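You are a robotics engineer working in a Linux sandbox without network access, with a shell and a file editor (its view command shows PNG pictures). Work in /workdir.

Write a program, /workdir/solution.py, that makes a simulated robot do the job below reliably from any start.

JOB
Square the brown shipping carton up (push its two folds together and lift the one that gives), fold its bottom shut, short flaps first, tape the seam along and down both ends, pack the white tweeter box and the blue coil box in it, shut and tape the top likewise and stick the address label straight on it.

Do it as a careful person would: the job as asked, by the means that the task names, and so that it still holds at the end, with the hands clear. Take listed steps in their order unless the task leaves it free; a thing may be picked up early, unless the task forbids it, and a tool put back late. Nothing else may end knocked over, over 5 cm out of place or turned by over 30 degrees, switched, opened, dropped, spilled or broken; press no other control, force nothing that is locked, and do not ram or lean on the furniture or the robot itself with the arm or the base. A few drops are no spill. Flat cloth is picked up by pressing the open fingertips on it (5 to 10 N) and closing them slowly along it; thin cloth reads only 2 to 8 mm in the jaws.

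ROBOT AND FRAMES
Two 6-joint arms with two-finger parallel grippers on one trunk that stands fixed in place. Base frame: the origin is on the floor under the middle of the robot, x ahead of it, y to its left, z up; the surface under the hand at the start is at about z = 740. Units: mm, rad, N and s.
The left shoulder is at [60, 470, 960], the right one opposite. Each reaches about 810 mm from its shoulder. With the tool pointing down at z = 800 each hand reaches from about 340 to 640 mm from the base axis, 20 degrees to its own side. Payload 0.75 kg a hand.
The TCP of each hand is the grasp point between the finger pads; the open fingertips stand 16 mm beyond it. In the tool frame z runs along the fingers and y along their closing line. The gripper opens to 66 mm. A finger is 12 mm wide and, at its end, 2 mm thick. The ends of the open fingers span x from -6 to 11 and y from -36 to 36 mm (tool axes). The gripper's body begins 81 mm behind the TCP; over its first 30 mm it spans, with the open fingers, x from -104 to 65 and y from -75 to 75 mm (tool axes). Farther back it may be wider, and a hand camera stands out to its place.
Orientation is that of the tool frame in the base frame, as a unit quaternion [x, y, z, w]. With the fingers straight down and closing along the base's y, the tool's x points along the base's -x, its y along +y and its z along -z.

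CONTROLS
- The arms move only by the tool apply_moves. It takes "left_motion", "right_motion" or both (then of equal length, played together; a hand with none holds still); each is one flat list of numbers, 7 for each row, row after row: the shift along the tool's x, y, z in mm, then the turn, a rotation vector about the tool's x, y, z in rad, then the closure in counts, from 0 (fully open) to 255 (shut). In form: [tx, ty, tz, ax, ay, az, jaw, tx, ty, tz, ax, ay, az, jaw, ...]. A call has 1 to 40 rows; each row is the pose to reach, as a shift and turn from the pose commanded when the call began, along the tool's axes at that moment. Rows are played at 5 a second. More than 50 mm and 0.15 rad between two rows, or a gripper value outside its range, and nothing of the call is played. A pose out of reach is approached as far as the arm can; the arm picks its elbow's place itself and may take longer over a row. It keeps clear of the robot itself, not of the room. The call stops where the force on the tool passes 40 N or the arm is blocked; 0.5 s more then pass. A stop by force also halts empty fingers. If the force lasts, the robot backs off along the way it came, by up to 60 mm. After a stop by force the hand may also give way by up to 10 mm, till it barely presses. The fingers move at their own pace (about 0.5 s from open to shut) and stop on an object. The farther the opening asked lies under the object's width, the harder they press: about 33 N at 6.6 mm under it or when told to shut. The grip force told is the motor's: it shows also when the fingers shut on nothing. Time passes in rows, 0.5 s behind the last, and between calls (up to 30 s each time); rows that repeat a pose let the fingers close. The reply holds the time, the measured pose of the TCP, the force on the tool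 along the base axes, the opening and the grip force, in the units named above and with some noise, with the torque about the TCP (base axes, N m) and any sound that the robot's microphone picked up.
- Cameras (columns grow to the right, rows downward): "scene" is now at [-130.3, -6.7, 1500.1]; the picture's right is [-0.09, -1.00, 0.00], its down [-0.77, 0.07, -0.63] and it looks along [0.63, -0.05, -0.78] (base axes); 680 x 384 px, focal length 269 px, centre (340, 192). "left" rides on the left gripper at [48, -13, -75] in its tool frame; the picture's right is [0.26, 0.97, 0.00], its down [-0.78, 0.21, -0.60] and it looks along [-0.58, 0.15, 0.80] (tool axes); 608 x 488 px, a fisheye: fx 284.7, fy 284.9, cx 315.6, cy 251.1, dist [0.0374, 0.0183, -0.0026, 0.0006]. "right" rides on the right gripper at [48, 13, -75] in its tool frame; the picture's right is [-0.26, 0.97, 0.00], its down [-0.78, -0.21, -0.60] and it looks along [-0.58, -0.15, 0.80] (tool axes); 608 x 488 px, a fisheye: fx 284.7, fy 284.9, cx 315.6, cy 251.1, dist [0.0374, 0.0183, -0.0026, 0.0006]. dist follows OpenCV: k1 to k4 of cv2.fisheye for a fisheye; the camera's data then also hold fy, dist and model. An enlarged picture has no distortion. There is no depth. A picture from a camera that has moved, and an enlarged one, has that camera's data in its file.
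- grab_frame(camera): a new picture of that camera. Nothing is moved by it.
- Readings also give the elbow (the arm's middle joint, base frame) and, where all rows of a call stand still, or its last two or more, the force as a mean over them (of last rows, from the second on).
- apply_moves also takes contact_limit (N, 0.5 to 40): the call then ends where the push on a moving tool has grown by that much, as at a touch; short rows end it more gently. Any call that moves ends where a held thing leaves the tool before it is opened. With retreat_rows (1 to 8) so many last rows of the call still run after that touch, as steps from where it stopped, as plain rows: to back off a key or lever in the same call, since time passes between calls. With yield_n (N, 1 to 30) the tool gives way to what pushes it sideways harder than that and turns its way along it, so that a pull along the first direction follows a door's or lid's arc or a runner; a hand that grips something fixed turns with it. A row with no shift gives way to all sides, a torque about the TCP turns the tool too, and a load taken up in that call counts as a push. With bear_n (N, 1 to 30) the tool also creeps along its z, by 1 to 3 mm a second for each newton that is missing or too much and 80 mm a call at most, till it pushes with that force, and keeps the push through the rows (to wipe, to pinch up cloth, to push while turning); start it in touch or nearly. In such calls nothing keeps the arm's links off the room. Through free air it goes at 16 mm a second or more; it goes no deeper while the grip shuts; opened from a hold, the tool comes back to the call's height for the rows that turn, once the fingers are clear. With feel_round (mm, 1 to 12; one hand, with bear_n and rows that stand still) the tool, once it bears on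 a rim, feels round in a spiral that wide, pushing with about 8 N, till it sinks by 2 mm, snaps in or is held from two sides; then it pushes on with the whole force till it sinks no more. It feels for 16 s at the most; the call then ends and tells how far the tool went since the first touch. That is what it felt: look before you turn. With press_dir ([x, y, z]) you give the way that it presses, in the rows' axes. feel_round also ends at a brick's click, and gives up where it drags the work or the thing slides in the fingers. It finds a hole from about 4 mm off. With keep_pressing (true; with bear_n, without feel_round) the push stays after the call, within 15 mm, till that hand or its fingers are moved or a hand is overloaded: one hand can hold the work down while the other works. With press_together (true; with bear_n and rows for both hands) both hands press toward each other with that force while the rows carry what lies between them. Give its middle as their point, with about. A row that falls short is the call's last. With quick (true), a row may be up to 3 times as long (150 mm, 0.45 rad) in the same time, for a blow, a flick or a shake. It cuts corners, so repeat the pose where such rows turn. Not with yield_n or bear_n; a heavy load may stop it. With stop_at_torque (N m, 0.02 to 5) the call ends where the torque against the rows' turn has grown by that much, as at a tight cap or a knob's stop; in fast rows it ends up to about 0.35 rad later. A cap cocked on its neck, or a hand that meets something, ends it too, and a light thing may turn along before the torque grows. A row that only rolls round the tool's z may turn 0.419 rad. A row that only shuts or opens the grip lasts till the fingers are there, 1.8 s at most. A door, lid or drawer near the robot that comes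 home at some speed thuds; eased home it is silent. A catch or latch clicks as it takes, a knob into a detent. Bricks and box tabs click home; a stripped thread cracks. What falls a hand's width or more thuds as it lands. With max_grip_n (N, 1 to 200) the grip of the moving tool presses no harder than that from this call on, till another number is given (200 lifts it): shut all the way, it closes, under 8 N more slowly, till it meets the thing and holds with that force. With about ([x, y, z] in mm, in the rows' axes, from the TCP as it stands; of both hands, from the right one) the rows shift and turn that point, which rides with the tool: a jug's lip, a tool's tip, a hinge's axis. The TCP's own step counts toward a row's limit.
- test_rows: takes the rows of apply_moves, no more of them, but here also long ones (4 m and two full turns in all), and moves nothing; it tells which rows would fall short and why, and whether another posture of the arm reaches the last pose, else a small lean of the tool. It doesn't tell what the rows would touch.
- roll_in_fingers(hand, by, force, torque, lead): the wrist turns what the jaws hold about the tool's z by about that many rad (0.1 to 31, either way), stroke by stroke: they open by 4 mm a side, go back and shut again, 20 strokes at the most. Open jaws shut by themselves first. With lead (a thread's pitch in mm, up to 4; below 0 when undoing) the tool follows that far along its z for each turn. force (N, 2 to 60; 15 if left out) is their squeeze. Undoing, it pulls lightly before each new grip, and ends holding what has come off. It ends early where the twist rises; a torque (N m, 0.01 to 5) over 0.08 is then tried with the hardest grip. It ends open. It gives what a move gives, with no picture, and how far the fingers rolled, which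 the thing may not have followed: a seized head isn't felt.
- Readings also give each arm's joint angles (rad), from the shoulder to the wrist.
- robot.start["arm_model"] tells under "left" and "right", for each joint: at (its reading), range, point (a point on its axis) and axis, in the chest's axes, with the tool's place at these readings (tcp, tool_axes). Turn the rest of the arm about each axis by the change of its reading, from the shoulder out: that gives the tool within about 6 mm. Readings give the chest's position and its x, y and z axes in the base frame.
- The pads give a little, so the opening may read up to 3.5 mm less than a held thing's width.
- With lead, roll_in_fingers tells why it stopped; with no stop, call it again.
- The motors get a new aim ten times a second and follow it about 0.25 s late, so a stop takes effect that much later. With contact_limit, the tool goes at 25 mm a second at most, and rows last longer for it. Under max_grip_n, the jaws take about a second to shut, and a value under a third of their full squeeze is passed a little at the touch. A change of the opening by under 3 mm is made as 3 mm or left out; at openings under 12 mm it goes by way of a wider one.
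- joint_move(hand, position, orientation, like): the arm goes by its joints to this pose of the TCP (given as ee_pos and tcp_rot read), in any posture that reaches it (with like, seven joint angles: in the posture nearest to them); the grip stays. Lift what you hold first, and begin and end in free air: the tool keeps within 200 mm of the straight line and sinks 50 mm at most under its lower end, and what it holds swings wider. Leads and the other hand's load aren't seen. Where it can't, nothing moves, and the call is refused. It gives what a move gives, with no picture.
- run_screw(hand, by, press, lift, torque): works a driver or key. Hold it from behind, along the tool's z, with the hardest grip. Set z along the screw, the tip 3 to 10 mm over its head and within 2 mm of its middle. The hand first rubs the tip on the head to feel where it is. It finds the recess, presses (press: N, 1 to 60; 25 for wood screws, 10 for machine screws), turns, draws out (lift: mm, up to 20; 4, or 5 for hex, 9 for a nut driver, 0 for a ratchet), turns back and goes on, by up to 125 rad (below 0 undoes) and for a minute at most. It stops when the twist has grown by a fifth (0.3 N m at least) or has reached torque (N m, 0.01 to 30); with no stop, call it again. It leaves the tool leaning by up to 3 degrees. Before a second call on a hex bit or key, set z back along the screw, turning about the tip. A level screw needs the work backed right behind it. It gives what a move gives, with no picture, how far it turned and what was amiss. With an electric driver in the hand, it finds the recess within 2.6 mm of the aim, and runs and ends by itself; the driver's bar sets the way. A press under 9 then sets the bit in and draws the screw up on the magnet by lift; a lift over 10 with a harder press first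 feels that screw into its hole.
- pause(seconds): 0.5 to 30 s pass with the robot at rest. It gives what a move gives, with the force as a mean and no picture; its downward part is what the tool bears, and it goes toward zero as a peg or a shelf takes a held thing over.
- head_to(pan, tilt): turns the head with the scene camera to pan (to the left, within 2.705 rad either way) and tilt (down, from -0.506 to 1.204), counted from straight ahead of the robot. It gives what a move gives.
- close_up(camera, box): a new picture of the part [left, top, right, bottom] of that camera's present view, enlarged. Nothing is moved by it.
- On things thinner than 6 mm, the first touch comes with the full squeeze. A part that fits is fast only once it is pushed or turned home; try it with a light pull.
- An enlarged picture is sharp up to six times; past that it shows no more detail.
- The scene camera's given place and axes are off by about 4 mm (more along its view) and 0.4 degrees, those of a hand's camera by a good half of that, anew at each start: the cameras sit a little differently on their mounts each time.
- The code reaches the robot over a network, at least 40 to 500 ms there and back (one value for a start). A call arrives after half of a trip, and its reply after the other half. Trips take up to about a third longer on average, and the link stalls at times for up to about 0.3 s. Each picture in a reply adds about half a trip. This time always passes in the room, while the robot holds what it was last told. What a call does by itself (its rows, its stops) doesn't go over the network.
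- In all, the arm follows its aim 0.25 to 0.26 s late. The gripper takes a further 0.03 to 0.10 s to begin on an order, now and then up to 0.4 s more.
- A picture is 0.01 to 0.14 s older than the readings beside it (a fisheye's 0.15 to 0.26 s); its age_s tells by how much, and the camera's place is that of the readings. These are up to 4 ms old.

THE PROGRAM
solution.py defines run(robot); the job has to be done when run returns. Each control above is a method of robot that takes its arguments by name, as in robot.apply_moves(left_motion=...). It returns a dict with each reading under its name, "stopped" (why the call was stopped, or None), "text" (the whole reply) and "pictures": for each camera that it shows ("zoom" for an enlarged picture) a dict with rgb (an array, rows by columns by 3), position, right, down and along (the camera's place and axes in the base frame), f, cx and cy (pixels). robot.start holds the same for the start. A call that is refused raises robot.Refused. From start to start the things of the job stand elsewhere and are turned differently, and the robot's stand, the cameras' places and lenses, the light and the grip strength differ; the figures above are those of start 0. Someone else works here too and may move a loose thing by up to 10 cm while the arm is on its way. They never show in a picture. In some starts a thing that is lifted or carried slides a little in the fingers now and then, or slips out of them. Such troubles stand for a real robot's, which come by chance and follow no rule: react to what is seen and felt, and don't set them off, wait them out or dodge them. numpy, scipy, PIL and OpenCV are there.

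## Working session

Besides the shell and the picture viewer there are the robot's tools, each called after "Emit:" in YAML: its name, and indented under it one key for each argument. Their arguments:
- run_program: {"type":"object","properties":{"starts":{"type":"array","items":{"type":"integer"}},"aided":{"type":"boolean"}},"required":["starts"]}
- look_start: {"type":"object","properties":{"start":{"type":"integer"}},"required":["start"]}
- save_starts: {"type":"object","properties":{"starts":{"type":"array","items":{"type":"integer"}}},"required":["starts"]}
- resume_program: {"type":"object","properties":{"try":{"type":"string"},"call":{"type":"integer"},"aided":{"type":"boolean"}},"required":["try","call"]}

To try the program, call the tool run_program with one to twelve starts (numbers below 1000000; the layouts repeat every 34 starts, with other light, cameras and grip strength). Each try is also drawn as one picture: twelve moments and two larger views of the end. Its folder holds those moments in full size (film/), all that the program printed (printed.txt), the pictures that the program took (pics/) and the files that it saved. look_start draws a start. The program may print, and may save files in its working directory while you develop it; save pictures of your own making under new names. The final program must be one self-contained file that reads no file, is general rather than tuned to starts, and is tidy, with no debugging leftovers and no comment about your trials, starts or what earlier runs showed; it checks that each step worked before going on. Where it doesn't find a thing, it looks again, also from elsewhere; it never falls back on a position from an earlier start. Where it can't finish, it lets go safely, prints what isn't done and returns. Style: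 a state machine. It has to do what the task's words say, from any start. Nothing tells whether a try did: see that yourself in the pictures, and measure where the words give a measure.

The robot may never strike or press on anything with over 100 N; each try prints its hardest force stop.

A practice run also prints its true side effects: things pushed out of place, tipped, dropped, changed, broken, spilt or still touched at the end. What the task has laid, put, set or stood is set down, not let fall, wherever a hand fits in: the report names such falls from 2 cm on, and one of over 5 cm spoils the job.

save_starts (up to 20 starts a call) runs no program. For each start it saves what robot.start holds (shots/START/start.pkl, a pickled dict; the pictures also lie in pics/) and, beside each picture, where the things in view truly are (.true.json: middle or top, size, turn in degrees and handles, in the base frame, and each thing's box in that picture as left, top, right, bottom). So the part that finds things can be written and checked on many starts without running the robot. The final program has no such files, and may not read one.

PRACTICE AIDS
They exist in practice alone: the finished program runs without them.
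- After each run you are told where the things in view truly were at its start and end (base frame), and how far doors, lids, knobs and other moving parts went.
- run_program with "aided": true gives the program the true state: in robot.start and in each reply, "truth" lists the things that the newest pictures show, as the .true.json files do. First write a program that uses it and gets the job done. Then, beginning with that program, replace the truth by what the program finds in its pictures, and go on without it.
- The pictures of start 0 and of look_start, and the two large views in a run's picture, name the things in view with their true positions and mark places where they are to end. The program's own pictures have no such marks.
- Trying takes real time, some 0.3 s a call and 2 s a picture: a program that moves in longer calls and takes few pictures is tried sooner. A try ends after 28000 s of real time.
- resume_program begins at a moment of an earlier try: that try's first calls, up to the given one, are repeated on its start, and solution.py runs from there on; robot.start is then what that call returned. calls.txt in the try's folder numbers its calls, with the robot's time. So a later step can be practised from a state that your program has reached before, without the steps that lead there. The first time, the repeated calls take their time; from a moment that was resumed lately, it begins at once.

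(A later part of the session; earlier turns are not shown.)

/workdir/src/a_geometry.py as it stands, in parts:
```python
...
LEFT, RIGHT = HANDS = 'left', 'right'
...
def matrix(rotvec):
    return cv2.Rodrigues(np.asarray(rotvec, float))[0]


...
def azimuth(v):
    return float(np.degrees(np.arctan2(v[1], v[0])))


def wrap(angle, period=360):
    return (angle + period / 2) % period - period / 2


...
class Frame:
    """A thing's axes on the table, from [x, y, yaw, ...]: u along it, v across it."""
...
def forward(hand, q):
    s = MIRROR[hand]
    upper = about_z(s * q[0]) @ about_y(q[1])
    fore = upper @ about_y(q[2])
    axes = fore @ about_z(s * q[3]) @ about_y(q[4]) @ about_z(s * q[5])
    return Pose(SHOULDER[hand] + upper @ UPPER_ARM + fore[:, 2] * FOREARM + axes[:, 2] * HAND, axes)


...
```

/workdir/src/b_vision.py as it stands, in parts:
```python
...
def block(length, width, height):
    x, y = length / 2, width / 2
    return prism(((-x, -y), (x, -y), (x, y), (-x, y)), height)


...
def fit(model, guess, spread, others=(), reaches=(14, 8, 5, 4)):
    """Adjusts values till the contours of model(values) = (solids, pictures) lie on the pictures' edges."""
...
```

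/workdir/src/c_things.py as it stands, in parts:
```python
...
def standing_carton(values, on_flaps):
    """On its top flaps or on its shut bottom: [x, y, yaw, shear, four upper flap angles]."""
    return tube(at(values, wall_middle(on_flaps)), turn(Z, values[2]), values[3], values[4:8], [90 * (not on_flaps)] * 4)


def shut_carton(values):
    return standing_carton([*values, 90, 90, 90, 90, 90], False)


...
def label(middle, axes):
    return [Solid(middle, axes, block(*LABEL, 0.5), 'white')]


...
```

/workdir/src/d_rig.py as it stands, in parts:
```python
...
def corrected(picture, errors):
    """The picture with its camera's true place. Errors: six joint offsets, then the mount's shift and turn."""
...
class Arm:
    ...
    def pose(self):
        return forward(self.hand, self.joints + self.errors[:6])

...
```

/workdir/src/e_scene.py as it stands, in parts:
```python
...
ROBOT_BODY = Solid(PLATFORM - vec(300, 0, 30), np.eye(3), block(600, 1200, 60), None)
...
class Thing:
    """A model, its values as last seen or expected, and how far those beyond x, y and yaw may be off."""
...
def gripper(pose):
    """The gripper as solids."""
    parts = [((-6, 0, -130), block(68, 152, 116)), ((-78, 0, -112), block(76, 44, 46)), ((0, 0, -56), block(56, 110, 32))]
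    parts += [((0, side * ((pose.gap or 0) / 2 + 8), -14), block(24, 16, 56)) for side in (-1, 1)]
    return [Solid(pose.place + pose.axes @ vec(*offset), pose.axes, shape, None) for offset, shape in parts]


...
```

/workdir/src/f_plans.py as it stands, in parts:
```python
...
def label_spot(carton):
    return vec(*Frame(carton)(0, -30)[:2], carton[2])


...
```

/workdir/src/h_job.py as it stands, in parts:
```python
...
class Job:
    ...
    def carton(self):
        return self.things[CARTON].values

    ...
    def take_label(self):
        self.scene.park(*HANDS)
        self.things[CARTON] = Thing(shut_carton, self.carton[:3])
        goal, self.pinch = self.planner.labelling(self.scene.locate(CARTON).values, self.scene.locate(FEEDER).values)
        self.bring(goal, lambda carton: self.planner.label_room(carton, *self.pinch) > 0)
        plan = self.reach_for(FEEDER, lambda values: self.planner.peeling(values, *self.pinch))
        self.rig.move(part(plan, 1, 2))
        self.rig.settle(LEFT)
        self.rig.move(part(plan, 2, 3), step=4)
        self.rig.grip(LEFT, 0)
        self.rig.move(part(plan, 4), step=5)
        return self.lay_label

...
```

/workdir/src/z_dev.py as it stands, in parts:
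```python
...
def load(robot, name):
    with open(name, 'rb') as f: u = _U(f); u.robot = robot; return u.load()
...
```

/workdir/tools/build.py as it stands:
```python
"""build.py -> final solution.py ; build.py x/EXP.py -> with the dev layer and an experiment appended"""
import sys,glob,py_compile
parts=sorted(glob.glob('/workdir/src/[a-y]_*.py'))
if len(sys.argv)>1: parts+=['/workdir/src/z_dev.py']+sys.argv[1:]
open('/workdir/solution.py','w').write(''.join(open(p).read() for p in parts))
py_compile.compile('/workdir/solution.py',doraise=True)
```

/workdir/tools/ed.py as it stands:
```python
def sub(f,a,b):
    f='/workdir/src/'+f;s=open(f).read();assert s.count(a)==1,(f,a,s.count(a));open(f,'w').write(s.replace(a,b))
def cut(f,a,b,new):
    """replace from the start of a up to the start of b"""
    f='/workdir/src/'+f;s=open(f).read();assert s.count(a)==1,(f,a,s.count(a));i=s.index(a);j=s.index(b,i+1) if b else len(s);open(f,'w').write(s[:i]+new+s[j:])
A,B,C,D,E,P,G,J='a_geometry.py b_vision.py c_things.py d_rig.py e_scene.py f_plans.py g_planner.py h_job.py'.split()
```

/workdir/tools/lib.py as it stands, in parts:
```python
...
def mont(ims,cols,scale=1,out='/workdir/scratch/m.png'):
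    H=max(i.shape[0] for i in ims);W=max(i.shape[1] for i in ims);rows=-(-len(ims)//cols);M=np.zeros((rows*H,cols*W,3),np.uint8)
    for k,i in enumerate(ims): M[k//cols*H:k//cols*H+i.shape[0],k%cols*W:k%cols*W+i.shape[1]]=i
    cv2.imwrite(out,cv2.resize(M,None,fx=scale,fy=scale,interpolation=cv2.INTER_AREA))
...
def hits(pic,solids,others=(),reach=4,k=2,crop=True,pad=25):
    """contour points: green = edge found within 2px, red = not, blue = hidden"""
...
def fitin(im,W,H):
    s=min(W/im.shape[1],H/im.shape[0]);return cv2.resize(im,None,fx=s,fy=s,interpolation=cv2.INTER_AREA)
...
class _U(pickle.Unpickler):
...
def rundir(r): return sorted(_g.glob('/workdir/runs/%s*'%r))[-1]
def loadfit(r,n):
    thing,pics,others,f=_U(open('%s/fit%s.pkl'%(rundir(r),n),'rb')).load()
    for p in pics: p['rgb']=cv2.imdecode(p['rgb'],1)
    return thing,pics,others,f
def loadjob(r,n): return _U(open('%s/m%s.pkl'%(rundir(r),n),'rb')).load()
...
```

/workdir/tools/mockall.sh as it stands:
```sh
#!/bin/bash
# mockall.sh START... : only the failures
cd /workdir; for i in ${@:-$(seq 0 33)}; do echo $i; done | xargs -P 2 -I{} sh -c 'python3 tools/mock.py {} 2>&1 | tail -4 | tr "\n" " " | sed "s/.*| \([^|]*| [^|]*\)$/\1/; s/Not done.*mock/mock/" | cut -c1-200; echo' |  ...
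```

View /workdir/scratch/m.png

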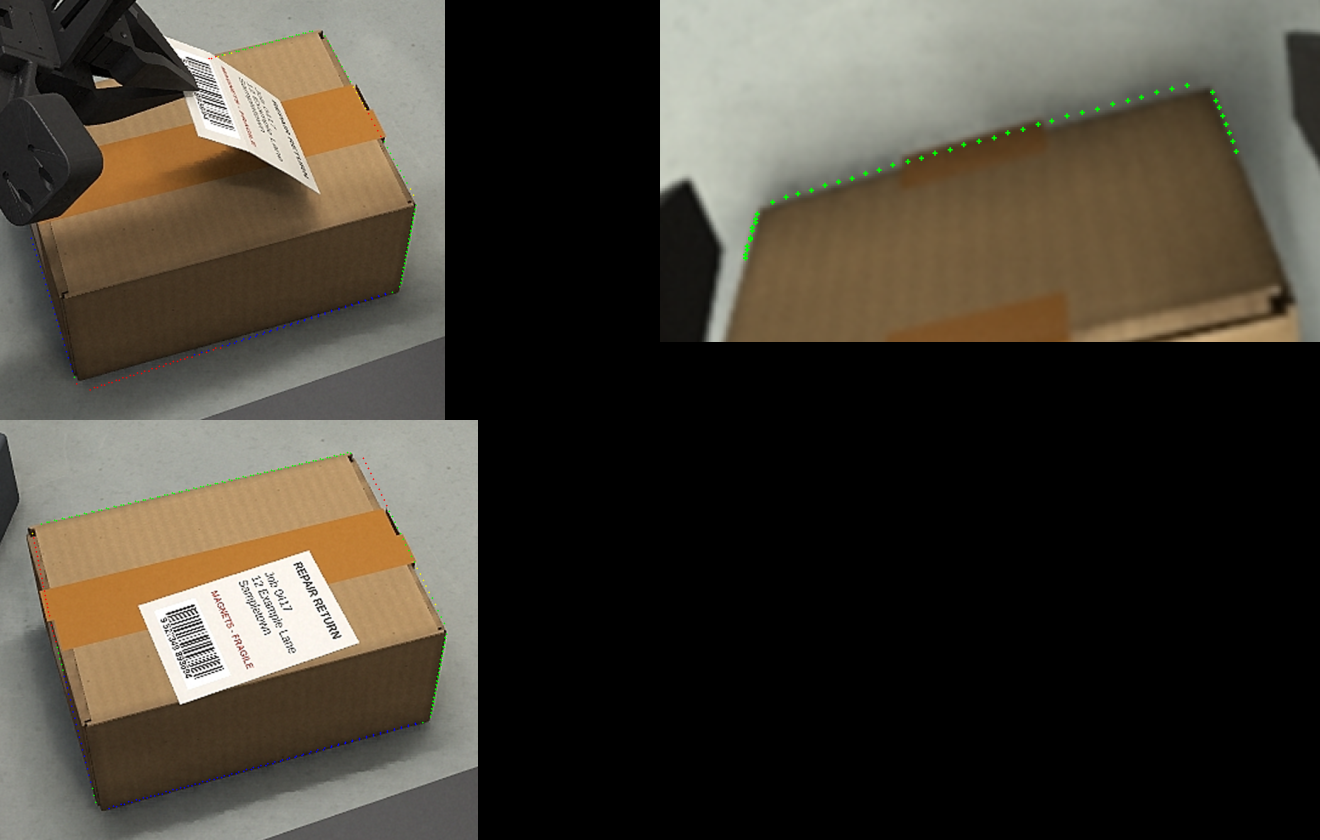

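```bash
cd /workdir/tools; python3 - <<'E'
from ed import *
sub(E,'''    parts = [((-6, 0, -130), block(68, 152, 116)), ((-78, 0, -112), block(76, 44, 46)), ((0, 0, -56), block(56, 110, 32))]
    parts += [((0, side * ((pose.gap or 0) / 2 + 8), -14), block(24, 16, 56)) for side in (-1, 1)]
''','''    parts = [((-6, 0, -130), block(68, 152, 116)), ((-78, 0, -112), block(76, 44, 46))]
    for side, pad in ((-1, -pose.gap / 2), (1, pose.gap / 2)):
        parts += [((0, pad + side * 8, -14), block(24, 16, 56)), ((0, pad + side * 17, -56), block(56, 26, 32))]
''')
sub(C,"standing_carton([*values, 90, 90, 90, 90, 90], False)","standing_carton([*values, 90, 90, 90, 90], False)")
sub(J,"Thing(shut_carton, self.carton[:3])","Thing(shut_carton, self.carton[:4], [3])")
sub(P,"Frame(carton)(0, -30)[:2]","Frame(carton)(0, -22)[:2]")
E
cd ..; cat > scratch/t26.py <<'E'
import sys;sys.path.insert(0,'/workdir/tools')
from lib import *
from lib import _U
job=loadjob('100',795)
thing,pics,others,f=loadfit('100',799)
others=[ROBOT_BODY]+gripper(forward(RIGHT,pics[1]['joints']+job.arms[RIGHT].errors[:6])._replace(gap=66))+others[-10:-5]
for P in (pics,pics[:1]):
    r=fit(lambda v:(shut_carton(v),P),[350,-186,-93,90],[12,12,6,3],others);print(r)
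ims=[]
for n in (801,806):
    solids,pics,oth,f=_U(open('%s/held%s.pkl'%(rundir('100'),n),'rb')).load()
    for p in pics: p['rgb']=cv2.imdecode(p['rgb'],1)
    oth=oth[:-5]+others[1:7]
    s=solids[0];err=job.arms[RIGHT].errors
    for spread in ([0.12]*3,[0.02,0.2,0.12]):
      for use in (2,1):
        def model(v): return label(s.place+v[:3],s.axes@matrix(v[3:6])),[pics[0],corrected(pics[1],err+np.pad(v[6:],(0,7)))][:use]
        r=fit(model,np.zeros(11),[8]*3+spread+[0.006]*5,oth,(40,25,14,8,5,4));S,PP=model(r.values);A=S[0].axes
        print(n,spread,use,S[0].place,'az %.1f side %.1f pitch %.0f'%(wrap(azimuth(A[:,1]),180),np.degrees(A[2,1]),np.degrees(np.arcsin(A[2,0]))),'%.2f/%d'%(r.share,r.count))
        if use==2 and spread[0]>.1: ims+=[fitin(hits(p,S,oth,k=3),500,400) for p in PP]
mont(ims,4)
E
python3 scratch/t26.py
```

```text
Fit(values=array([ 350.9, -182.9,  -92.6,   92.3]), share=np.float64(0.7230769230769231), count=141)
Fit(values=array([ 349.9, -182.8,  -92.1,   91.8]), share=np.float64(0.8461538461538461), count=55)
801 [0.12, 0.12, 0.12] 2 [ 321.1 -197.3  914.5] az -2.7 side 0.9 pitch -50 0.78/60
801 [0.12, 0.12, 0.12] 1 [ 321.3 -197.4  916.2] az -5.1 side -2.5 pitch -50 0.78/28
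801 [0.02, 0.2, 0.12] 2 [ 321.2 -197.3  914.5] az -2.6 side 0.7 pitch -50 0.79/61
801 [0.02, 0.2, 0.12] 1 [ 321.3 -197.4  916.2] az -5.0 side -2.5 pitch -50 0.78/28
806 [0.12, 0.12, 0.12] 2 [ 316.1 -194.8  916.3] az 1.3 side 1.9 pitch -49 0.75/57
806 [0.12, 0.12, 0.12] 1 [ 316.6 -194.7  918.1] az -1.5 side -2.1 pitch -50 0.83/29
806 [0.02, 0.2, 0.12] 2 [ 316.1 -194.8  916.2] az 1.4 side 1.8 pitch -49 0.78/59
806 [0.02, 0.2, 0.12] 1 [ 316.7 -194.7  918. ] az -1.4 side -2.0 pitch -50 0.83/29
```

View /workdir/scratch/m.png

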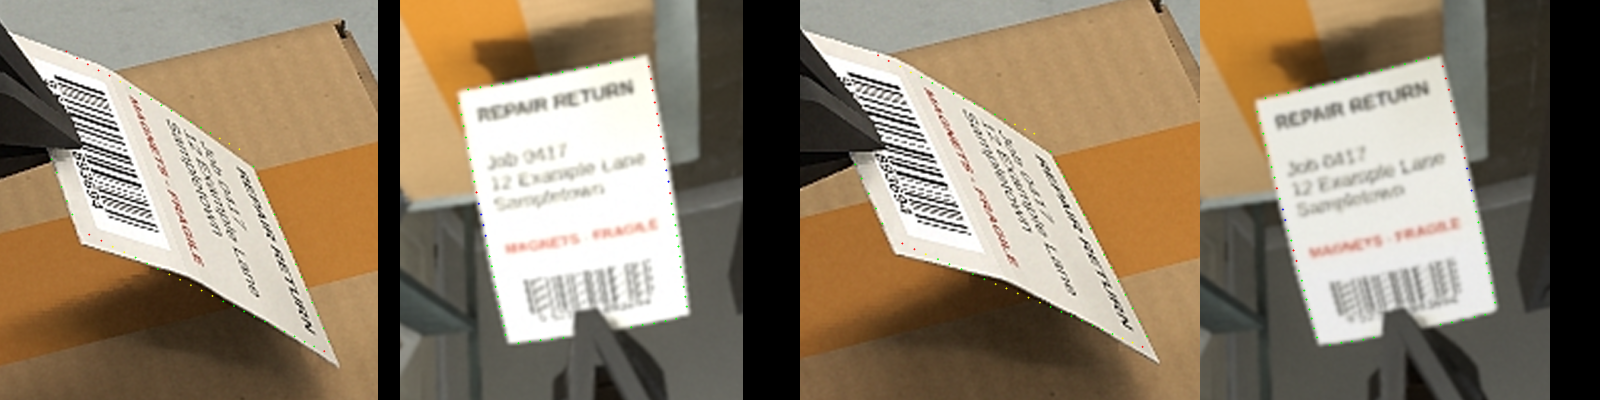

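```bash
cd /workdir; echo "DEV.update(tries=2)" > x/full.py; python3 tools/build.py x/full.py; tools/mockall.sh 0 3
```

```text
ok3(337) ok0(337) 
```

Emit:
run_program:
  starts: [0,3,9,13,22,28]
  aided: true

```text
start 0: the program ran to its end; ended at 956 s after 406 calls; force stops 0; side effects: ship tray was pushed out of place; picture: runs/101_start0/film.png
truly, at the start (base frame, mm): brown shipping carton middle [392.0, -290.0, 742.0], turned -74.0 degrees; white tweeter box middle [376.0, -77.0, 769.0], turned 86.0 degrees; brown shipping carton inside top [350.0, -303.0, 818.0], turned -74.0 degrees; blue coil box middle [380.0, 13.0, 765.0], turned 90.0 degrees; address label middle [518.0, 11.0, 815.0], turned -98.0 degrees; orange parts tray middle [378.0, -32.0, 746.0], turned 88.0 degrees; brown shipping carton back bottom flap middle [348.0, -459.0, 751.0], turned to 0.0 degrees (shut 90.0, open 0.0); brown shipping carton back wall middle [434.0, -434.0, 751.0], turned to 178.0 degrees (shut 90.0, open 0.0); label feeder middle [544.0, 8.0, 777.0], turned -98.0 degrees; brown shipping carton left wall middle [383.0, -257.0, 748.0], turned to 2.0 degrees (shut 90.0, open 0.0); brown shipping carton left bottom flap middle [301.0, -280.0, 748.0], turned to 0.0 degrees (shut 90.0, open 0.0); brown shipping carton back top flap middle [519.0, -410.0, 751.0], turned to 0.0 degrees (shut 90.0, open 0.0); brown shipping carton front bottom flap middle [307.0, -315.0, 742.0], turned to 0.0 degrees (shut 90.0, open 0.0); brown shipping carton left top flap middle [464.0, -233.0, 748.0], turned to 0.0 degrees (shut 90.0, open 0.0); brown shipping carton front top flap middle [478.0, -266.0, 742.0], turned to 0.0 degrees (shut 90.0,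 open 0.0); red tape gun middle [435.0, -660.0, 769.0], turned 0.0 degrees
truly, at the end (base frame, mm): brown shipping carton middle [415.0, -210.0, 866.0], turned 78.0 degrees; white tweeter box middle [372.0, 63.0, 769.0], turned 85.0 degrees; brown shipping carton inside top [340.0, -194.0, 911.0], turned 78.0 degrees; blue coil box middle [377.0, 152.0, 765.0], turned 89.0 degrees; address label middle [518.0, 11.0, 815.0], turned -98.0 degrees; red tape gun middle [439.0, -654.0, 769.0], turned 1.0 degrees; orange parts tray middle [374.0, 107.0, 746.0], turned 87.0 degrees; brown shipping carton right wall middle [363.0, -82.0, 866.0], turned to 87.8 degrees (shut 90.0, open 0.0); brown shipping carton right bottom flap middle [354.0, -119.0, 913.0], turned to 89.8 degrees (shut 90.0, open 0.0); brown shipping carton right top flap middle [363.0, -82.0, 782.0], turned to 0.0 degrees (shut 90.0, open 0.0); brown shipping carton back bottom flap middle [303.0, -181.0, 917.0], turned to 90.1 degrees (shut 90.0, open 0.0); lid middle [-130.0, -730.0, 973.0], turned 90.0 degrees; brown shipping carton back wall middle [266.0, -173.0, 866.0], turned to 92.2 degrees (shut 90.0, open 0.0)
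truly, parts that move: brown shipping carton back bottom flap turns from 90 (shut) to 0 (open) degrees: 0 at the start, -33 to 90.3 on the way, 90.1 at the end; brown shipping carton back wall turns from 90 (shut) to 0 (open) degrees: 178 at the start, 45 to 178 on the way, 92.2 at the end; brown shipping carton left wall turns from 90 (shut) to 0 (open) degrees: 2 at the start, 2 to 135 on the way, 87.8 at the end; brown shipping carton left bottom flap turns from 90 (shut) to 0 (open) degrees: 0 at the start, 0 to 160.5 on the way, 89.8 at the end; brown shipping carton back top flap turns from 90 (shut) to 0 (open) degrees: 0 at the start, -0.9 to 6.6 on the way, 0.2 at the end; brown shipping carton front bottom flap turns from 90 (shut) to 0 (open) degrees: 0 at the start, 0 to 90.3 on the way, 90.1 at the end; brown shipping carton left top flap turns from 90 (shut) to 0 (open) degrees: 0 at the start, 0 to 0 on the way, -0 at the end; brown shipping carton front top flap turns from 90 (shut) to 0 (open) degrees: 0 at the start, -5.3 to 2.9 on the way, 0.7 at the end
survey 0 | make_room 60 | lay_out 76 | push_open 163 | overbend 195 | stand_up 206 | fold_short 234 | fold_long 250 | take_gun 275 | tape 284 | check_tape 305 | hold_flaps 309 | take_gun 368 | tape 377 | check_tape 398 | lay_over 402 | lay_over: there is no room to lay the carton over
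lay_over 403 | lay_over: there is no room to lay the carton over
Not done: pack the boxes, shut the top, stick the label on, put the tray back.
calls 406

start 3: the program ran to its end; ended at 724 s after 319 calls; force stops 0; side effects: ship tray was pushed out of place; picture: runs/101_start3/film.png
truly, at the start (base frame, mm): brown shipping carton middle [409.0, -287.0, 742.0], turned -69.0 degrees; white tweeter box middle [334.0, 41.0, 769.0], turned -103.0 degrees; brown shipping carton inside top [367.0, -303.0, 818.0], turned -69.0 degrees; blue coil box middle [317.0, -48.0, 765.0], turned -99.0 degrees; address label middle [473.0, 86.0, 815.0], turned -89.0 degrees; brown shipping carton back bottom flap middle [381.0, -459.0, 751.0], turned to 0.0 degrees (shut 90.0, open 0.0); brown shipping carton back wall middle [464.0, -427.0, 751.0], turned to 178.0 degrees (shut 90.0, open 0.0); brown shipping carton front bottom flap middle [326.0, -319.0, 742.0], turned to 0.0 degrees (shut 90.0, open 0.0); brown shipping carton left bottom flap middle [317.0, -285.0, 748.0], turned to 0.0 degrees (shut 90.0, open 0.0); orange parts tray middle [326.0, -3.0, 746.0], turned -101.0 degrees; brown shipping carton left wall middle [396.0, -254.0, 748.0], turned to 2.0 degrees (shut 90.0, open 0.0); brown shipping carton back top flap middle [546.0, -394.0, 751.0], turned to 0.0 degrees (shut 90.0, open 0.0); red tape gun middle [399.0, -646.0, 769.0], turned 6.0 degrees; brown shipping carton front top flap middle [492.0, -255.0, 742.0], turned to 0.0 degrees (shut 90.0, open 0.0); label feeder middle [499.0, 86.0, 777.0], turned -89.0 degrees; brown shipping carton left top flap middle [475.0, -223.0, 748.0], turned to 0.0 degrees (shut 90.0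, open 0.0)
truly, at the end (base frame, mm): brown shipping carton middle [276.0, -166.0, 866.0], turned -100.0 degrees; white tweeter box middle [332.0, 149.0, 769.0], turned -103.0 degrees; brown shipping carton inside top [351.0, -179.0, 911.0], turned -100.0 degrees; blue coil box middle [315.0, 62.0, 765.0], turned -97.0 degrees; address label middle [473.0, 86.0, 815.0], turned -89.0 degrees; red tape gun middle [399.0, -646.0, 769.0], turned 6.0 degrees; orange parts tray middle [324.0, 105.0, 746.0], turned -101.0 degrees; brown shipping carton left wall middle [371.0, -70.0, 866.0], turned to 89.6 degrees (shut 90.0, open 0.0); brown shipping carton left bottom flap middle [364.0, -107.0, 913.0], turned to 90.1 degrees (shut 90.0, open 0.0); label feeder middle [499.0, 86.0, 777.0], turned -89.0 degrees; brown shipping carton front bottom flap middle [306.0, -171.0, 940.0], turned to 53.3 degrees (shut 90.0, open 0.0); lid middle [-130.0, -730.0, 973.0], turned 90.0 degrees
truly, parts that move: brown shipping carton back bottom flap turns from 90 (shut) to 0 (open) degrees: 0 at the start, -41.8 to 90.3 on the way, 53.2 at the end; brown shipping carton back wall turns from 90 (shut) to 0 (open) degrees: 178 at the start, 45 to 178 on the way, 90.4 at the end; brown shipping carton front bottom flap turns from 90 (shut) to 0 (open) degrees: 0 at the start, 0 to 90.3 on the way, 53.3 at the end; brown shipping carton left bottom flap turns from 90 (shut) to 0 (open) degrees: 0 at the start, 0 to 160.6 on the way, 90.1 at the end; brown shipping carton left wall turns from 90 (shut) to 0 (open) degrees: 2 at the start, 2 to 135 on the way, 89.6 at the end; brown shipping carton back top flap turns from 90 (shut) to 0 (open) degrees: 0 at the start, -0.4 to 4.2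 on the way, 0.7 at the end; brown shipping carton front top flap turns from 90 (shut) to 0 (open) degrees: 0 at the start, -2.1 to 5.5 on the way, 1.1 at the end; brown shipping carton left top flap turns from 90 (shut) to 0 (open) degrees: 0 at the start, 0 to 0 on the way, -0 at the end
survey 0 | make_room 60 | lay_out 76 | lay_out: the carton is out of reach
lay_out 92 | push_open 117 | overbend 151 | stand_up 162 | stand_up: the flap was missed
stand_up 172 | fold_short 205 | fold_long 221 | take_gun 250 | take_gun: the tape gun does not stay in its place
hold_flaps 273 | take_gun 295 | take_gun: the tape gun does not stay in its place
Not done: shut the bottom, pack the boxes, shut the top, stick the label on, put the tray back.
calls 319

start 9: the program ran to its end; ended at 960 s after 420 calls; force stops 0; side effects: ship tray was pushed out of place; picture: runs/101_start9/film.png
truly, at the start (base frame, mm): white tweeter box middle [335.0, 0.0, 769.0], turned 68.0 degrees; brown shipping carton inside top [416.0, -219.0, 818.0], turned -87.0 degrees; blue coil box middle [365.0, 84.0, 765.0], turned 72.0 degrees; address label middle [515.0, 49.0, 815.0], turned -105.0 degrees; brown shipping carton back bottom flap middle [380.0, -371.0, 751.0], turned to 0.0 degrees (shut 90.0, open 0.0); brown shipping carton back wall middle [469.0, -366.0, 751.0], turned to 178.0 degrees (shut 90.0, open 0.0); orange parts tray middle [350.0, 42.0, 746.0], turned 70.0 degrees; brown shipping carton back top flap middle [558.0, -361.0, 751.0], turned to 0.0 degrees (shut 90.0, open 0.0); brown shipping carton front bottom flap middle [372.0, -221.0, 742.0], turned to 0.0 degrees (shut 90.0, open 0.0); brown shipping carton left bottom flap middle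 [374.0, -186.0, 748.0], turned to 0.0 degrees (shut 90.0, open 0.0); brown shipping carton left wall middle [459.0, -181.0, 748.0], turned to 2.0 degrees (shut 90.0, open 0.0); brown shipping carton front top flap middle [549.0, -211.0, 742.0], turned to 0.0 degrees (shut 90.0, open 0.0); red tape gun middle [417.0, -622.0, 769.0], turned 10.0 degrees; brown shipping carton left top flap middle [543.0, -177.0, 748.0], turned to 0.0 degrees (shut 90.0, open 0.0); label feeder middle [540.0, 43.0, 777.0], turned -105.0 degrees; carton leaflet middle [739.0, -275.0, 873.0], turned -92.0 degrees
truly, at the end (base frame, mm): brown shipping carton middle [262.0, -294.0, 792.0], turned 92.0 degrees; white tweeter box middle [336.0, -62.0, 769.0], turned 74.0 degrees; blue coil box middle [366.0, 5.0, 765.0], turned 72.0 degrees; address label middle [515.0, 49.0, 815.0], turned -105.0 degrees; red tape gun middle [419.0, -619.0, 769.0], turned 10.0 degrees; brown shipping carton left top flap middle [342.0, -400.0, 877.0], turned to 0.7 degrees (shut 90.0, open 0.0); orange parts tray middle [351.0, -40.0, 746.0], turned 70.0 degrees; brown shipping carton left wall middle [342.0, -401.0, 792.0], turned to 87.6 degrees (shut 90.0, open 0.0); label feeder middle [540.0, 43.0, 777.0], turned -105.0 degrees
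truly, parts that move: brown shipping carton back bottom flap turns from 90 (shut) to 0 (open) degrees: 0 at the start, -32.4 to 90.3 on the way, 90.2 at the end; brown shipping carton back wall turns from 90 (shut) to 0 (open) degrees: 178 at the start, 45 to 178 on the way, 92.4 at the end; brown shipping carton back top flap turns from 90 (shut) to 0 (open) degrees: 0 at the start, -31.1 to 6.1 on the way, -10.8 at the end; brown shipping carton front bottom flap turns from 90 (shut) to 0 (open) degrees: 0 at the start, 0 to 90.3 on the way, 90.1 at the end; brown shipping carton left bottom flap turns from 90 (shut) to 0 (open) degrees: 0 at the start, 0 to 160.4 on the way, 89.9 at the end; brown shipping carton left wall turns from 90 (shut) to 0 (open) degrees: 2 at the start, 2 to 135 on the way, 87.6 at the end; brown shipping carton front top flap turns from 90 (shut) to 0 (open) degrees: 0 at the start, -4.5 to 3.1 on the way, 1.2 at the end; brown shipping carton left top flap turns from 90 (shut) to 0 (open) degrees: 0 at the start, 0 to 0.8 on the way, 0.7 at the end
survey 0 | make_room 60 | lay_out 75 | push_open 91 | overbend 122 | stand_up 133 | fold_short 159 | fold_long 173 | take_gun 201 | tape 215 | check_tape 236 | hold_flaps 240 | take_gun 314 | tape 323 | check_tape 344 | lay_over 348 | stand_up2 370 | pack2 397 | pack: there is no free way for the left hand
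pack2 418 | pack: there is no room to take the boxes
Not done: pack the boxes, shut the top, stick the label on, put the tray back.
calls 420

start 13: the program ran to its end; ended at 17 s after 5 calls; force stops 0; side effects: none; picture: runs/101_start13/film.png
truly, at the start (base frame, mm): brown shipping carton middle [377.0, -223.0, 742.0], turned -97.0 degrees; white tweeter box middle [327.0, 72.0, 769.0], turned -93.0 degrees; brown shipping carton inside top [333.0, -217.0, 818.0], turned -97.0 degrees; blue coil box middle [326.0, -18.0, 765.0], turned -89.0 degrees; address label middle [490.0, -5.0, 815.0], turned -83.0 degrees; orange parts tray middle [326.0, 27.0, 746.0], turned -91.0 degrees; brown shipping carton left wall middle [381.0, -188.0, 748.0], turned to 2.0 degrees (shut 90.0, open 0.0); brown shipping carton left bottom flap middle [297.0, -178.0, 748.0], turned to 0.0 degrees (shut 90.0, open 0.0); brown shipping carton front bottom flap middle [289.0, -212.0, 742.0], turned to 0.0 degrees (shut 90.0, open 0.0); brown shipping carton back wall middle [360.0, -371.0, 751.0], turned to 178.0 degrees (shut 90.0, open 0.0); brown shipping carton back bottom flap middle [272.0, -361.0, 751.0], turned to 0.0 degrees (shut 90.0, open 0.0); brown shipping carton left top flap middle [466.0, -197.0, 748.0], turned to 0.0 degrees (shut 90.0, open 0.0); brown shipping carton front top flap middle [465.0, -233.0, 742.0], turned to 0.0 degrees (shut 90.0, open 0.0); label feeder middle [516.0, -2.0, 777.0], turned -83.0 degrees; brown shipping carton back top flap middle [448.0, -382.0, 751.0], turned to 0.0 degrees (shut 90.0, open 0.0)
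truly, at the end (base frame, mm): brown shipping carton middle [377.0, -223.0, 742.0], turned -97.0 degrees; white tweeter box middle [327.0, 72.0, 769.0], turned -93.0 degrees; brown shipping carton inside top [333.0, -217.0, 818.0], turned -97.0 degrees; blue coil box middle [326.0, -18.0, 765.0], turned -89.0 degrees; address label middle [490.0, -5.0, 815.0], turned -83.0 degrees; red tape gun middle [405.0, -640.0, 769.0], turned 1.0 degrees; orange parts tray middle [326.0, 27.0, 746.0], turned -91.0 degrees
truly, parts that move: brown shipping carton left wall turns from 90 (shut) to 0 (open) degrees: 2 at the start, 2 to 2 on the way, 2 at the end; brown shipping carton left bottom flap turns from 90 (shut) to 0 (open) degrees: 0 at the start, 0 to 0 on the way, 0 at the end; brown shipping carton front bottom flap turns from 90 (shut) to 0 (open) degrees: 0 at the start, 0 to 0 on the way, 0 at the end; brown shipping carton back wall turns from 90 (shut) to 0 (open) degrees: 178 at the start, 178 to 178 on the way, 178 at the end; brown shipping carton back bottom flap turns from 90 (shut) to 0 (open) degrees: 0 at the start, 0 to 0 on the way, 0 at the end; brown shipping carton left top flap turns from 90 (shut) to 0 (open) degrees: 0 at the start, 0 to 0 on the way, 0 at the end; brown shipping carton front top flap turns from 90 (shut) to 0 (open) degrees: 0 at the start, 0 to 0 on the way, 0 at the end; brown shipping carton back top flap turns from 90 (shut) to 0 (open) degrees: 0 at the start, 0 to 0 on the way, 0 at the end
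survey 0 | survey: joint_move was refused: it found no way there; nothing moved
survey 0 | survey: joint_move was refused: it found no way there; nothing moved
Not done: square the carton, shut the bottom, pack the boxes, shut the top, stick the label on, put the tray back.
calls 3

start 22: the program ran to its end; ended at 1890 s after 734 calls; force stops 0; side effects: none; picture: runs/101_start22/film.png
truly, at the start (base frame, mm): brown shipping carton middle [430.0, -237.0, 742.0], turned -70.0 degrees; white tweeter box middle [385.0, 66.0, 769.0], turned -178.0 degrees; brown shipping carton inside top [388.0, -252.0, 818.0], turned -70.0 degrees; blue coil box middle [296.0, 59.0, 765.0], turned -174.0 degrees; address label middle [510.0, 32.0, 815.0], turned -93.0 degrees; orange parts tray middle [340.0, 62.0, 746.0], turned -176.0 degrees; brown shipping carton back wall middle [480.0, -378.0, 751.0], turned to 178.0 degrees (shut 90.0, open 0.0); brown shipping carton back bottom flap middle [396.0, -408.0, 751.0], turned to 0.0 degrees (shut 90.0, open 0.0); label feeder middle [536.0, 31.0, 777.0], turned -93.0 degrees; brown shipping carton back top flap middle [564.0, -348.0, 751.0], turned to 0.0 degrees (shut 90.0, open 0.0); brown shipping carton front bottom flap middle [346.0, -267.0, 742.0], turned to 0.0 degrees (shut 90.0, open 0.0); brown shipping carton left wall middle [418.0, -204.0, 748.0], turned to 2.0 degrees (shut 90.0, open 0.0); brown shipping carton left bottom flap middle [338.0, -232.0, 748.0], turned to 0.0 degrees (shut 90.0, open 0.0); brown shipping carton front top flap middle [513.0, -207.0, 742.0], turned to 0.0 degrees (shut 90.0, open 0.0); brown shipping carton left top flap middle [498.0, -175.0, 748.0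], turned to 0.0 degrees (shut 90.0, open 0.0); carton leaflet middle [783.0, -283.0, 873.0], turned -87.0 degrees
truly, at the end (base frame, mm): brown shipping carton middle [423.0, -195.0, 792.0], turned -94.0 degrees; blue coil box middle [325.0, -191.0, 811.0], turned -94.0 degrees; address label middle [324.0, -186.0, 845.0], turned 175.0 degrees; red tape gun middle [423.0, -658.0, 769.0], turned 3.0 degrees; orange parts tray middle [338.0, 58.0, 746.0], turned -176.0 degrees; brown shipping carton left wall middle [354.0, -80.0, 792.0], turned to 88.1 degrees (shut 90.0, open 0.0); brown shipping carton left top flap middle [353.0, -118.0, 839.0], turned to 90.0 degrees (shut 90.0, open 0.0); lid middle [-130.0, -730.0, 973.0], turned 90.0 degrees; label feeder middle [536.0, 31.0, 777.0], turned -93.0 degrees
truly, parts that move: brown shipping carton back wall turns from 90 (shut) to 0 (open) degrees: 178 at the start, 45 to 178 on the way, 91.9 at the end; brown shipping carton back bottom flap turns from 90 (shut) to 0 (open) degrees: 0 at the start, -31.8 to 90.3 on the way, 90 at the end; brown shipping carton back top flap turns from 90 (shut) to 0 (open) degrees: 0 at the start, -31.8 to 90.3 on the way, 90.3 at the end; brown shipping carton front bottom flap turns from 90 (shut) to 0 (open) degrees: 0 at the start, 0 to 90.3 on the way, 90 at the end; brown shipping carton left wall turns from 90 (shut) to 0 (open) degrees: 2 at the start, 2 to 135 on the way, 88.1 at the end; brown shipping carton left bottom flap turns from 90 (shut) to 0 (open) degrees: 0 at the start, 0 to 160.1 on the way, 89.7 at the end; brown shipping carton front top flap turns from 90 (shut) to 0 (open) degrees: 0 at the start, -4.6 to 90.3 on the way, 90 at the end; brown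 shipping carton left top flap turns from 90 (shut) to 0 (open) degrees: 0 at the start, 0 to 156.1 on the way, 90 at the end
survey 0 | make_room 60 | lay_out 75 | push_open 99 | overbend 131 | stand_up 142 | fold_short 167 | fold_long 182 | take_gun 208 | tape 217 | check_tape 238 | hold_flaps 242 | take_gun 318 | tape 327 | check_tape 348 | lay_over 352 | stand_up2 373 | pack2 396 | pack2 428 | fold_short2 442 | fold_long2 479 | take_gun2 509 | tape2 518 | check_tape2 539 | hold_flaps2 543 | take_gun2 619 | tape2 628 | check_tape2 649 | take_label2 653 | lay_label2 669 | press_label2 690 | tidy_up2 721 | The job is done.
calls 734

start 28: the program ran to its end; ended at 14 s after 4 calls; force stops 0; side effects: none; picture: runs/101_start28/film.png
truly, at the start (base frame, mm): brown shipping carton middle [389.0, -291.0, 742.0], turned -93.0 degrees; white tweeter box middle [357.0, 91.0, 769.0], turned -98.0 degrees; brown shipping carton inside top [344.0, -288.0, 818.0], turned -93.0 degrees; blue coil box middle [347.0, 1.0, 765.0], turned -94.0 degrees; address label middle [502.0, 72.0, 815.0], turned -73.0 degrees; orange parts tray middle [352.0, 46.0, 746.0], turned -96.0 degrees; label feeder middle [527.0, 80.0, 777.0], turned -73.0 degrees; brown shipping carton left wall middle [391.0, -256.0, 748.0], turned to 2.0 degrees (shut 90.0, open 0.0); brown shipping carton left bottom flap middle [306.0, -251.0, 748.0], turned to 0.0 degrees (shut 90.0, open 0.0); brown shipping carton front bottom flap middle [300.0, -285.0, 742.0], turned to 0.0 degrees (shut 90.0, open 0.0); brown shipping carton left top flap middle [475.0, -261.0, 748.0], turned to 0.0 degrees (shut 90.0, open 0.0); brown shipping carton front top flap middle [477.0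, -296.0, 742.0], turned to 0.0 degrees (shut 90.0, open 0.0); brown shipping carton back wall middle [380.0, -440.0, 751.0], turned to 178.0 degrees (shut 90.0, open 0.0); brown shipping carton back bottom flap middle [291.0, -435.0, 751.0], turned to 0.0 degrees (shut 90.0, open 0.0); brown shipping carton back top flap middle [469.0, -445.0, 751.0], turned to 0.0 degrees (shut 90.0, open 0.0); carton leaflet middle [726.0, -282.0, 873.0], turned -90.0 degrees
truly, at the end (base frame, mm): brown shipping carton middle [389.0, -291.0, 742.0], turned -93.0 degrees; white tweeter box middle [357.0, 91.0, 769.0], turned -98.0 degrees; brown shipping carton inside top [344.0, -288.0, 818.0], turned -93.0 degrees; blue coil box middle [347.0, 1.0, 765.0], turned -94.0 degrees; address label middle [502.0, 72.0, 815.0], turned -73.0 degrees; red tape gun middle [418.0, -614.0, 769.0], turned -11.0 degrees; orange parts tray middle [352.0, 46.0, 746.0], turned -96.0 degrees; brown shipping carton right bottom flap middle [293.0, -470.0, 744.0], turned to -0.0 degrees (shut 90.0, open 0.0); brown shipping carton right wall middle [378.0, -476.0, 744.0], turned to 2.0 degrees (shut 90.0, open 0.0); label feeder middle [527.0, 80.0, 777.0], turned -73.0 degrees; brown shipping carton back bottom flap middle [291.0, -435.0, 751.0], turned to 0.0 degrees (shut 90.0, open 0.0); brown shipping carton back wall middle [380.0, -440.0, 751.0], turned to 178.0 degrees (shut 90.0, open 0.0); lid middle [-130.0, -730.0, 973.0], turned 90.0 degrees
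truly, parts that move: brown shipping carton left wall turns from 90 (shut) to 0 (open) degrees: 2 at the start, 2 to 2 on the way, 2 at the end; brown shipping carton left bottom flap turns from 90 (shut) to 0 (open) degrees: 0 at the start, 0 to 0 on the way, 0 at the end; brown shipping carton front bottom flap turns from 90 (shut) to 0 (open) degrees: 0 at the start, 0 to 0 on the way, 0 at the end; brown shipping carton left top flap turns from 90 (shut) to 0 (open) degrees: 0 at the start, 0 to 0 on the way, 0 at the end; brown shipping carton front top flap turns from 90 (shut) to 0 (open) degrees: 0 at the start, 0 to 0 on the way, 0 at the end; brown shipping carton back wall turns from 90 (shut) to 0 (open) degrees: 178 at the start, 178 to 178 on the way, 178 at the end; brown shipping carton back bottom flap turns from 90 (shut) to 0 (open) degrees: 0 at the start, 0 to 0 on the way, 0 at the end; brown shipping carton back top flap turns from 90 (shut) to 0 (open) degrees: 0 at the start, 0 to 0 on the way, 0 at the end
survey 0 | survey: joint_move was refused: it found no way there; nothing moved
survey 0 | survey: joint_move was refused: it found no way there; nothing moved
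Not done: square the carton, shut the bottom, pack the boxes, shut the top, stick the label on, put the tray back.
calls 2
```

View /workdir/runs/101_start22/film.png

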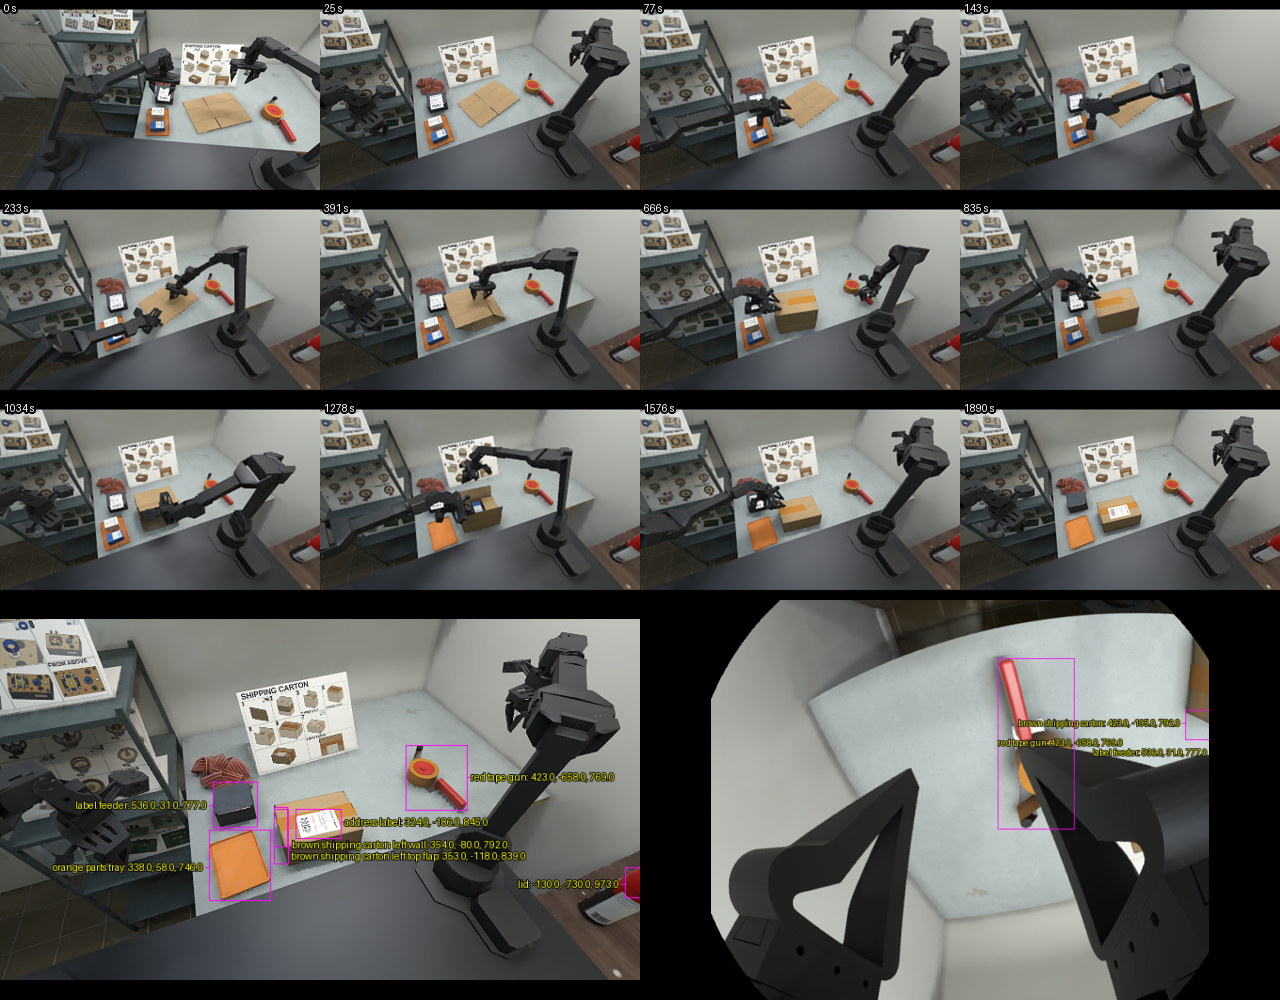

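```bash
cd /workdir; for s in 13 28; do cat runs/101_start$s/calls.txt; python3 - <<E
import pickle,numpy as np
s=pickle.load(open('/workdir/shots/$s/start.pkl','rb'))
for h in ('left','right'): print(s[h+'_ee_pos'],s[h+'_tcp_rot'],np.degrees(s[h+'_joint angles']).round())
E
done; python3 - <<'E'
import pickle,numpy as np
for n in range(34):
    s=pickle.load(open(f'/workdir/shots/{n}/start.pkl','rb'))
    print(n,*[np.delete(np.degrees(s[h+'_joint angles']).round().astype(int),2).tolist() for h in ('left','right')],np.round(s['left_ee_pos']).astype(int).tolist(),np.round(s['right_ee_pos']).astype(int).tolist()) if n%3==1 else 0
E
```

```text
1 6.9 s apply_moves
2 15.7 s apply_moves
3 16.9 s apply_moves
[290.0, 9.4, 1055.6] [0.0, 1.0, 0.006, -0.004] [ 63.  39.   0.  32.   0. 110.  63.]
[337.9, -246.9, 1072.8] [-0.001, 1.0, -0.003, -0.004] [39. -0.  0. 88.  0. 93. 39.]
1 5.9 s apply_moves
2 14.2 s apply_moves
[354.0, 0.7, 992.8] [0.002, 1.0, 0.006, -0.005] [ 58.  51.   0.  21.   0. 109.  58.]
[363.6, -297.7, 1040.4] [-0.001, 1.0, -0.004, -0.004] [30. -1.  0. 96. -0. 87. 30.]
1 [66, 48, 37, 0, 97, 66] [6, -4, 91, 0, 94, 6] [287, -39, 949] [392, -432, 1081]
4 [65, 44, 38, 0, 99, 65] [11, -11, 113, 0, 78, 11] [288, -24, 980] [348, -412, 1001]
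7 [57, 42, 38, 0, 101, 57] [14, 4, 87, 0, 89, 14] [353, 22, 998] [427, -381, 1048]
10 [55, 33, 47, 0, 100, 55] [13, 12, 87, 0, 81, 13] [350, 53, 1027] [463, -376, 992]
13 [63, 39, 32, 0, 110, 63] [39, 0, 88, 0, 93, 39] [290, 9, 1056] [338, -247, 1073]
16 [55, 32, 49, 0, 99, 55] [38, -2, 89, 0, 93, 38] [350, 57, 1025] [332, -255, 1077]
19 [-20, 6, 106, 0, 70, -20] [12, -10, 103, 0, 87, 12] [399, 593, 939] [360, -405, 1046]
22 [56, 37, 47, 0, 97, 56] [18, 10, 85, 0, 86, 18] [352, 37, 999] [448, -345, 1022]
25 [66, 50, 29, 0, 102, 66] [13, -23, 121, 0, 83, 13] [287, -39, 969] [286, -417, 1018]
28 [58, 51, 21, 0, 109, 58] [30, -1, 96, 0, 87, 30] [354, 1, 993] [364, -298, 1040]
31 [64, 40, 32, 0, 109, 64] [9, 0, 106, 0, 74, 9] [290, 2, 1043] [402, -416, 974]
```

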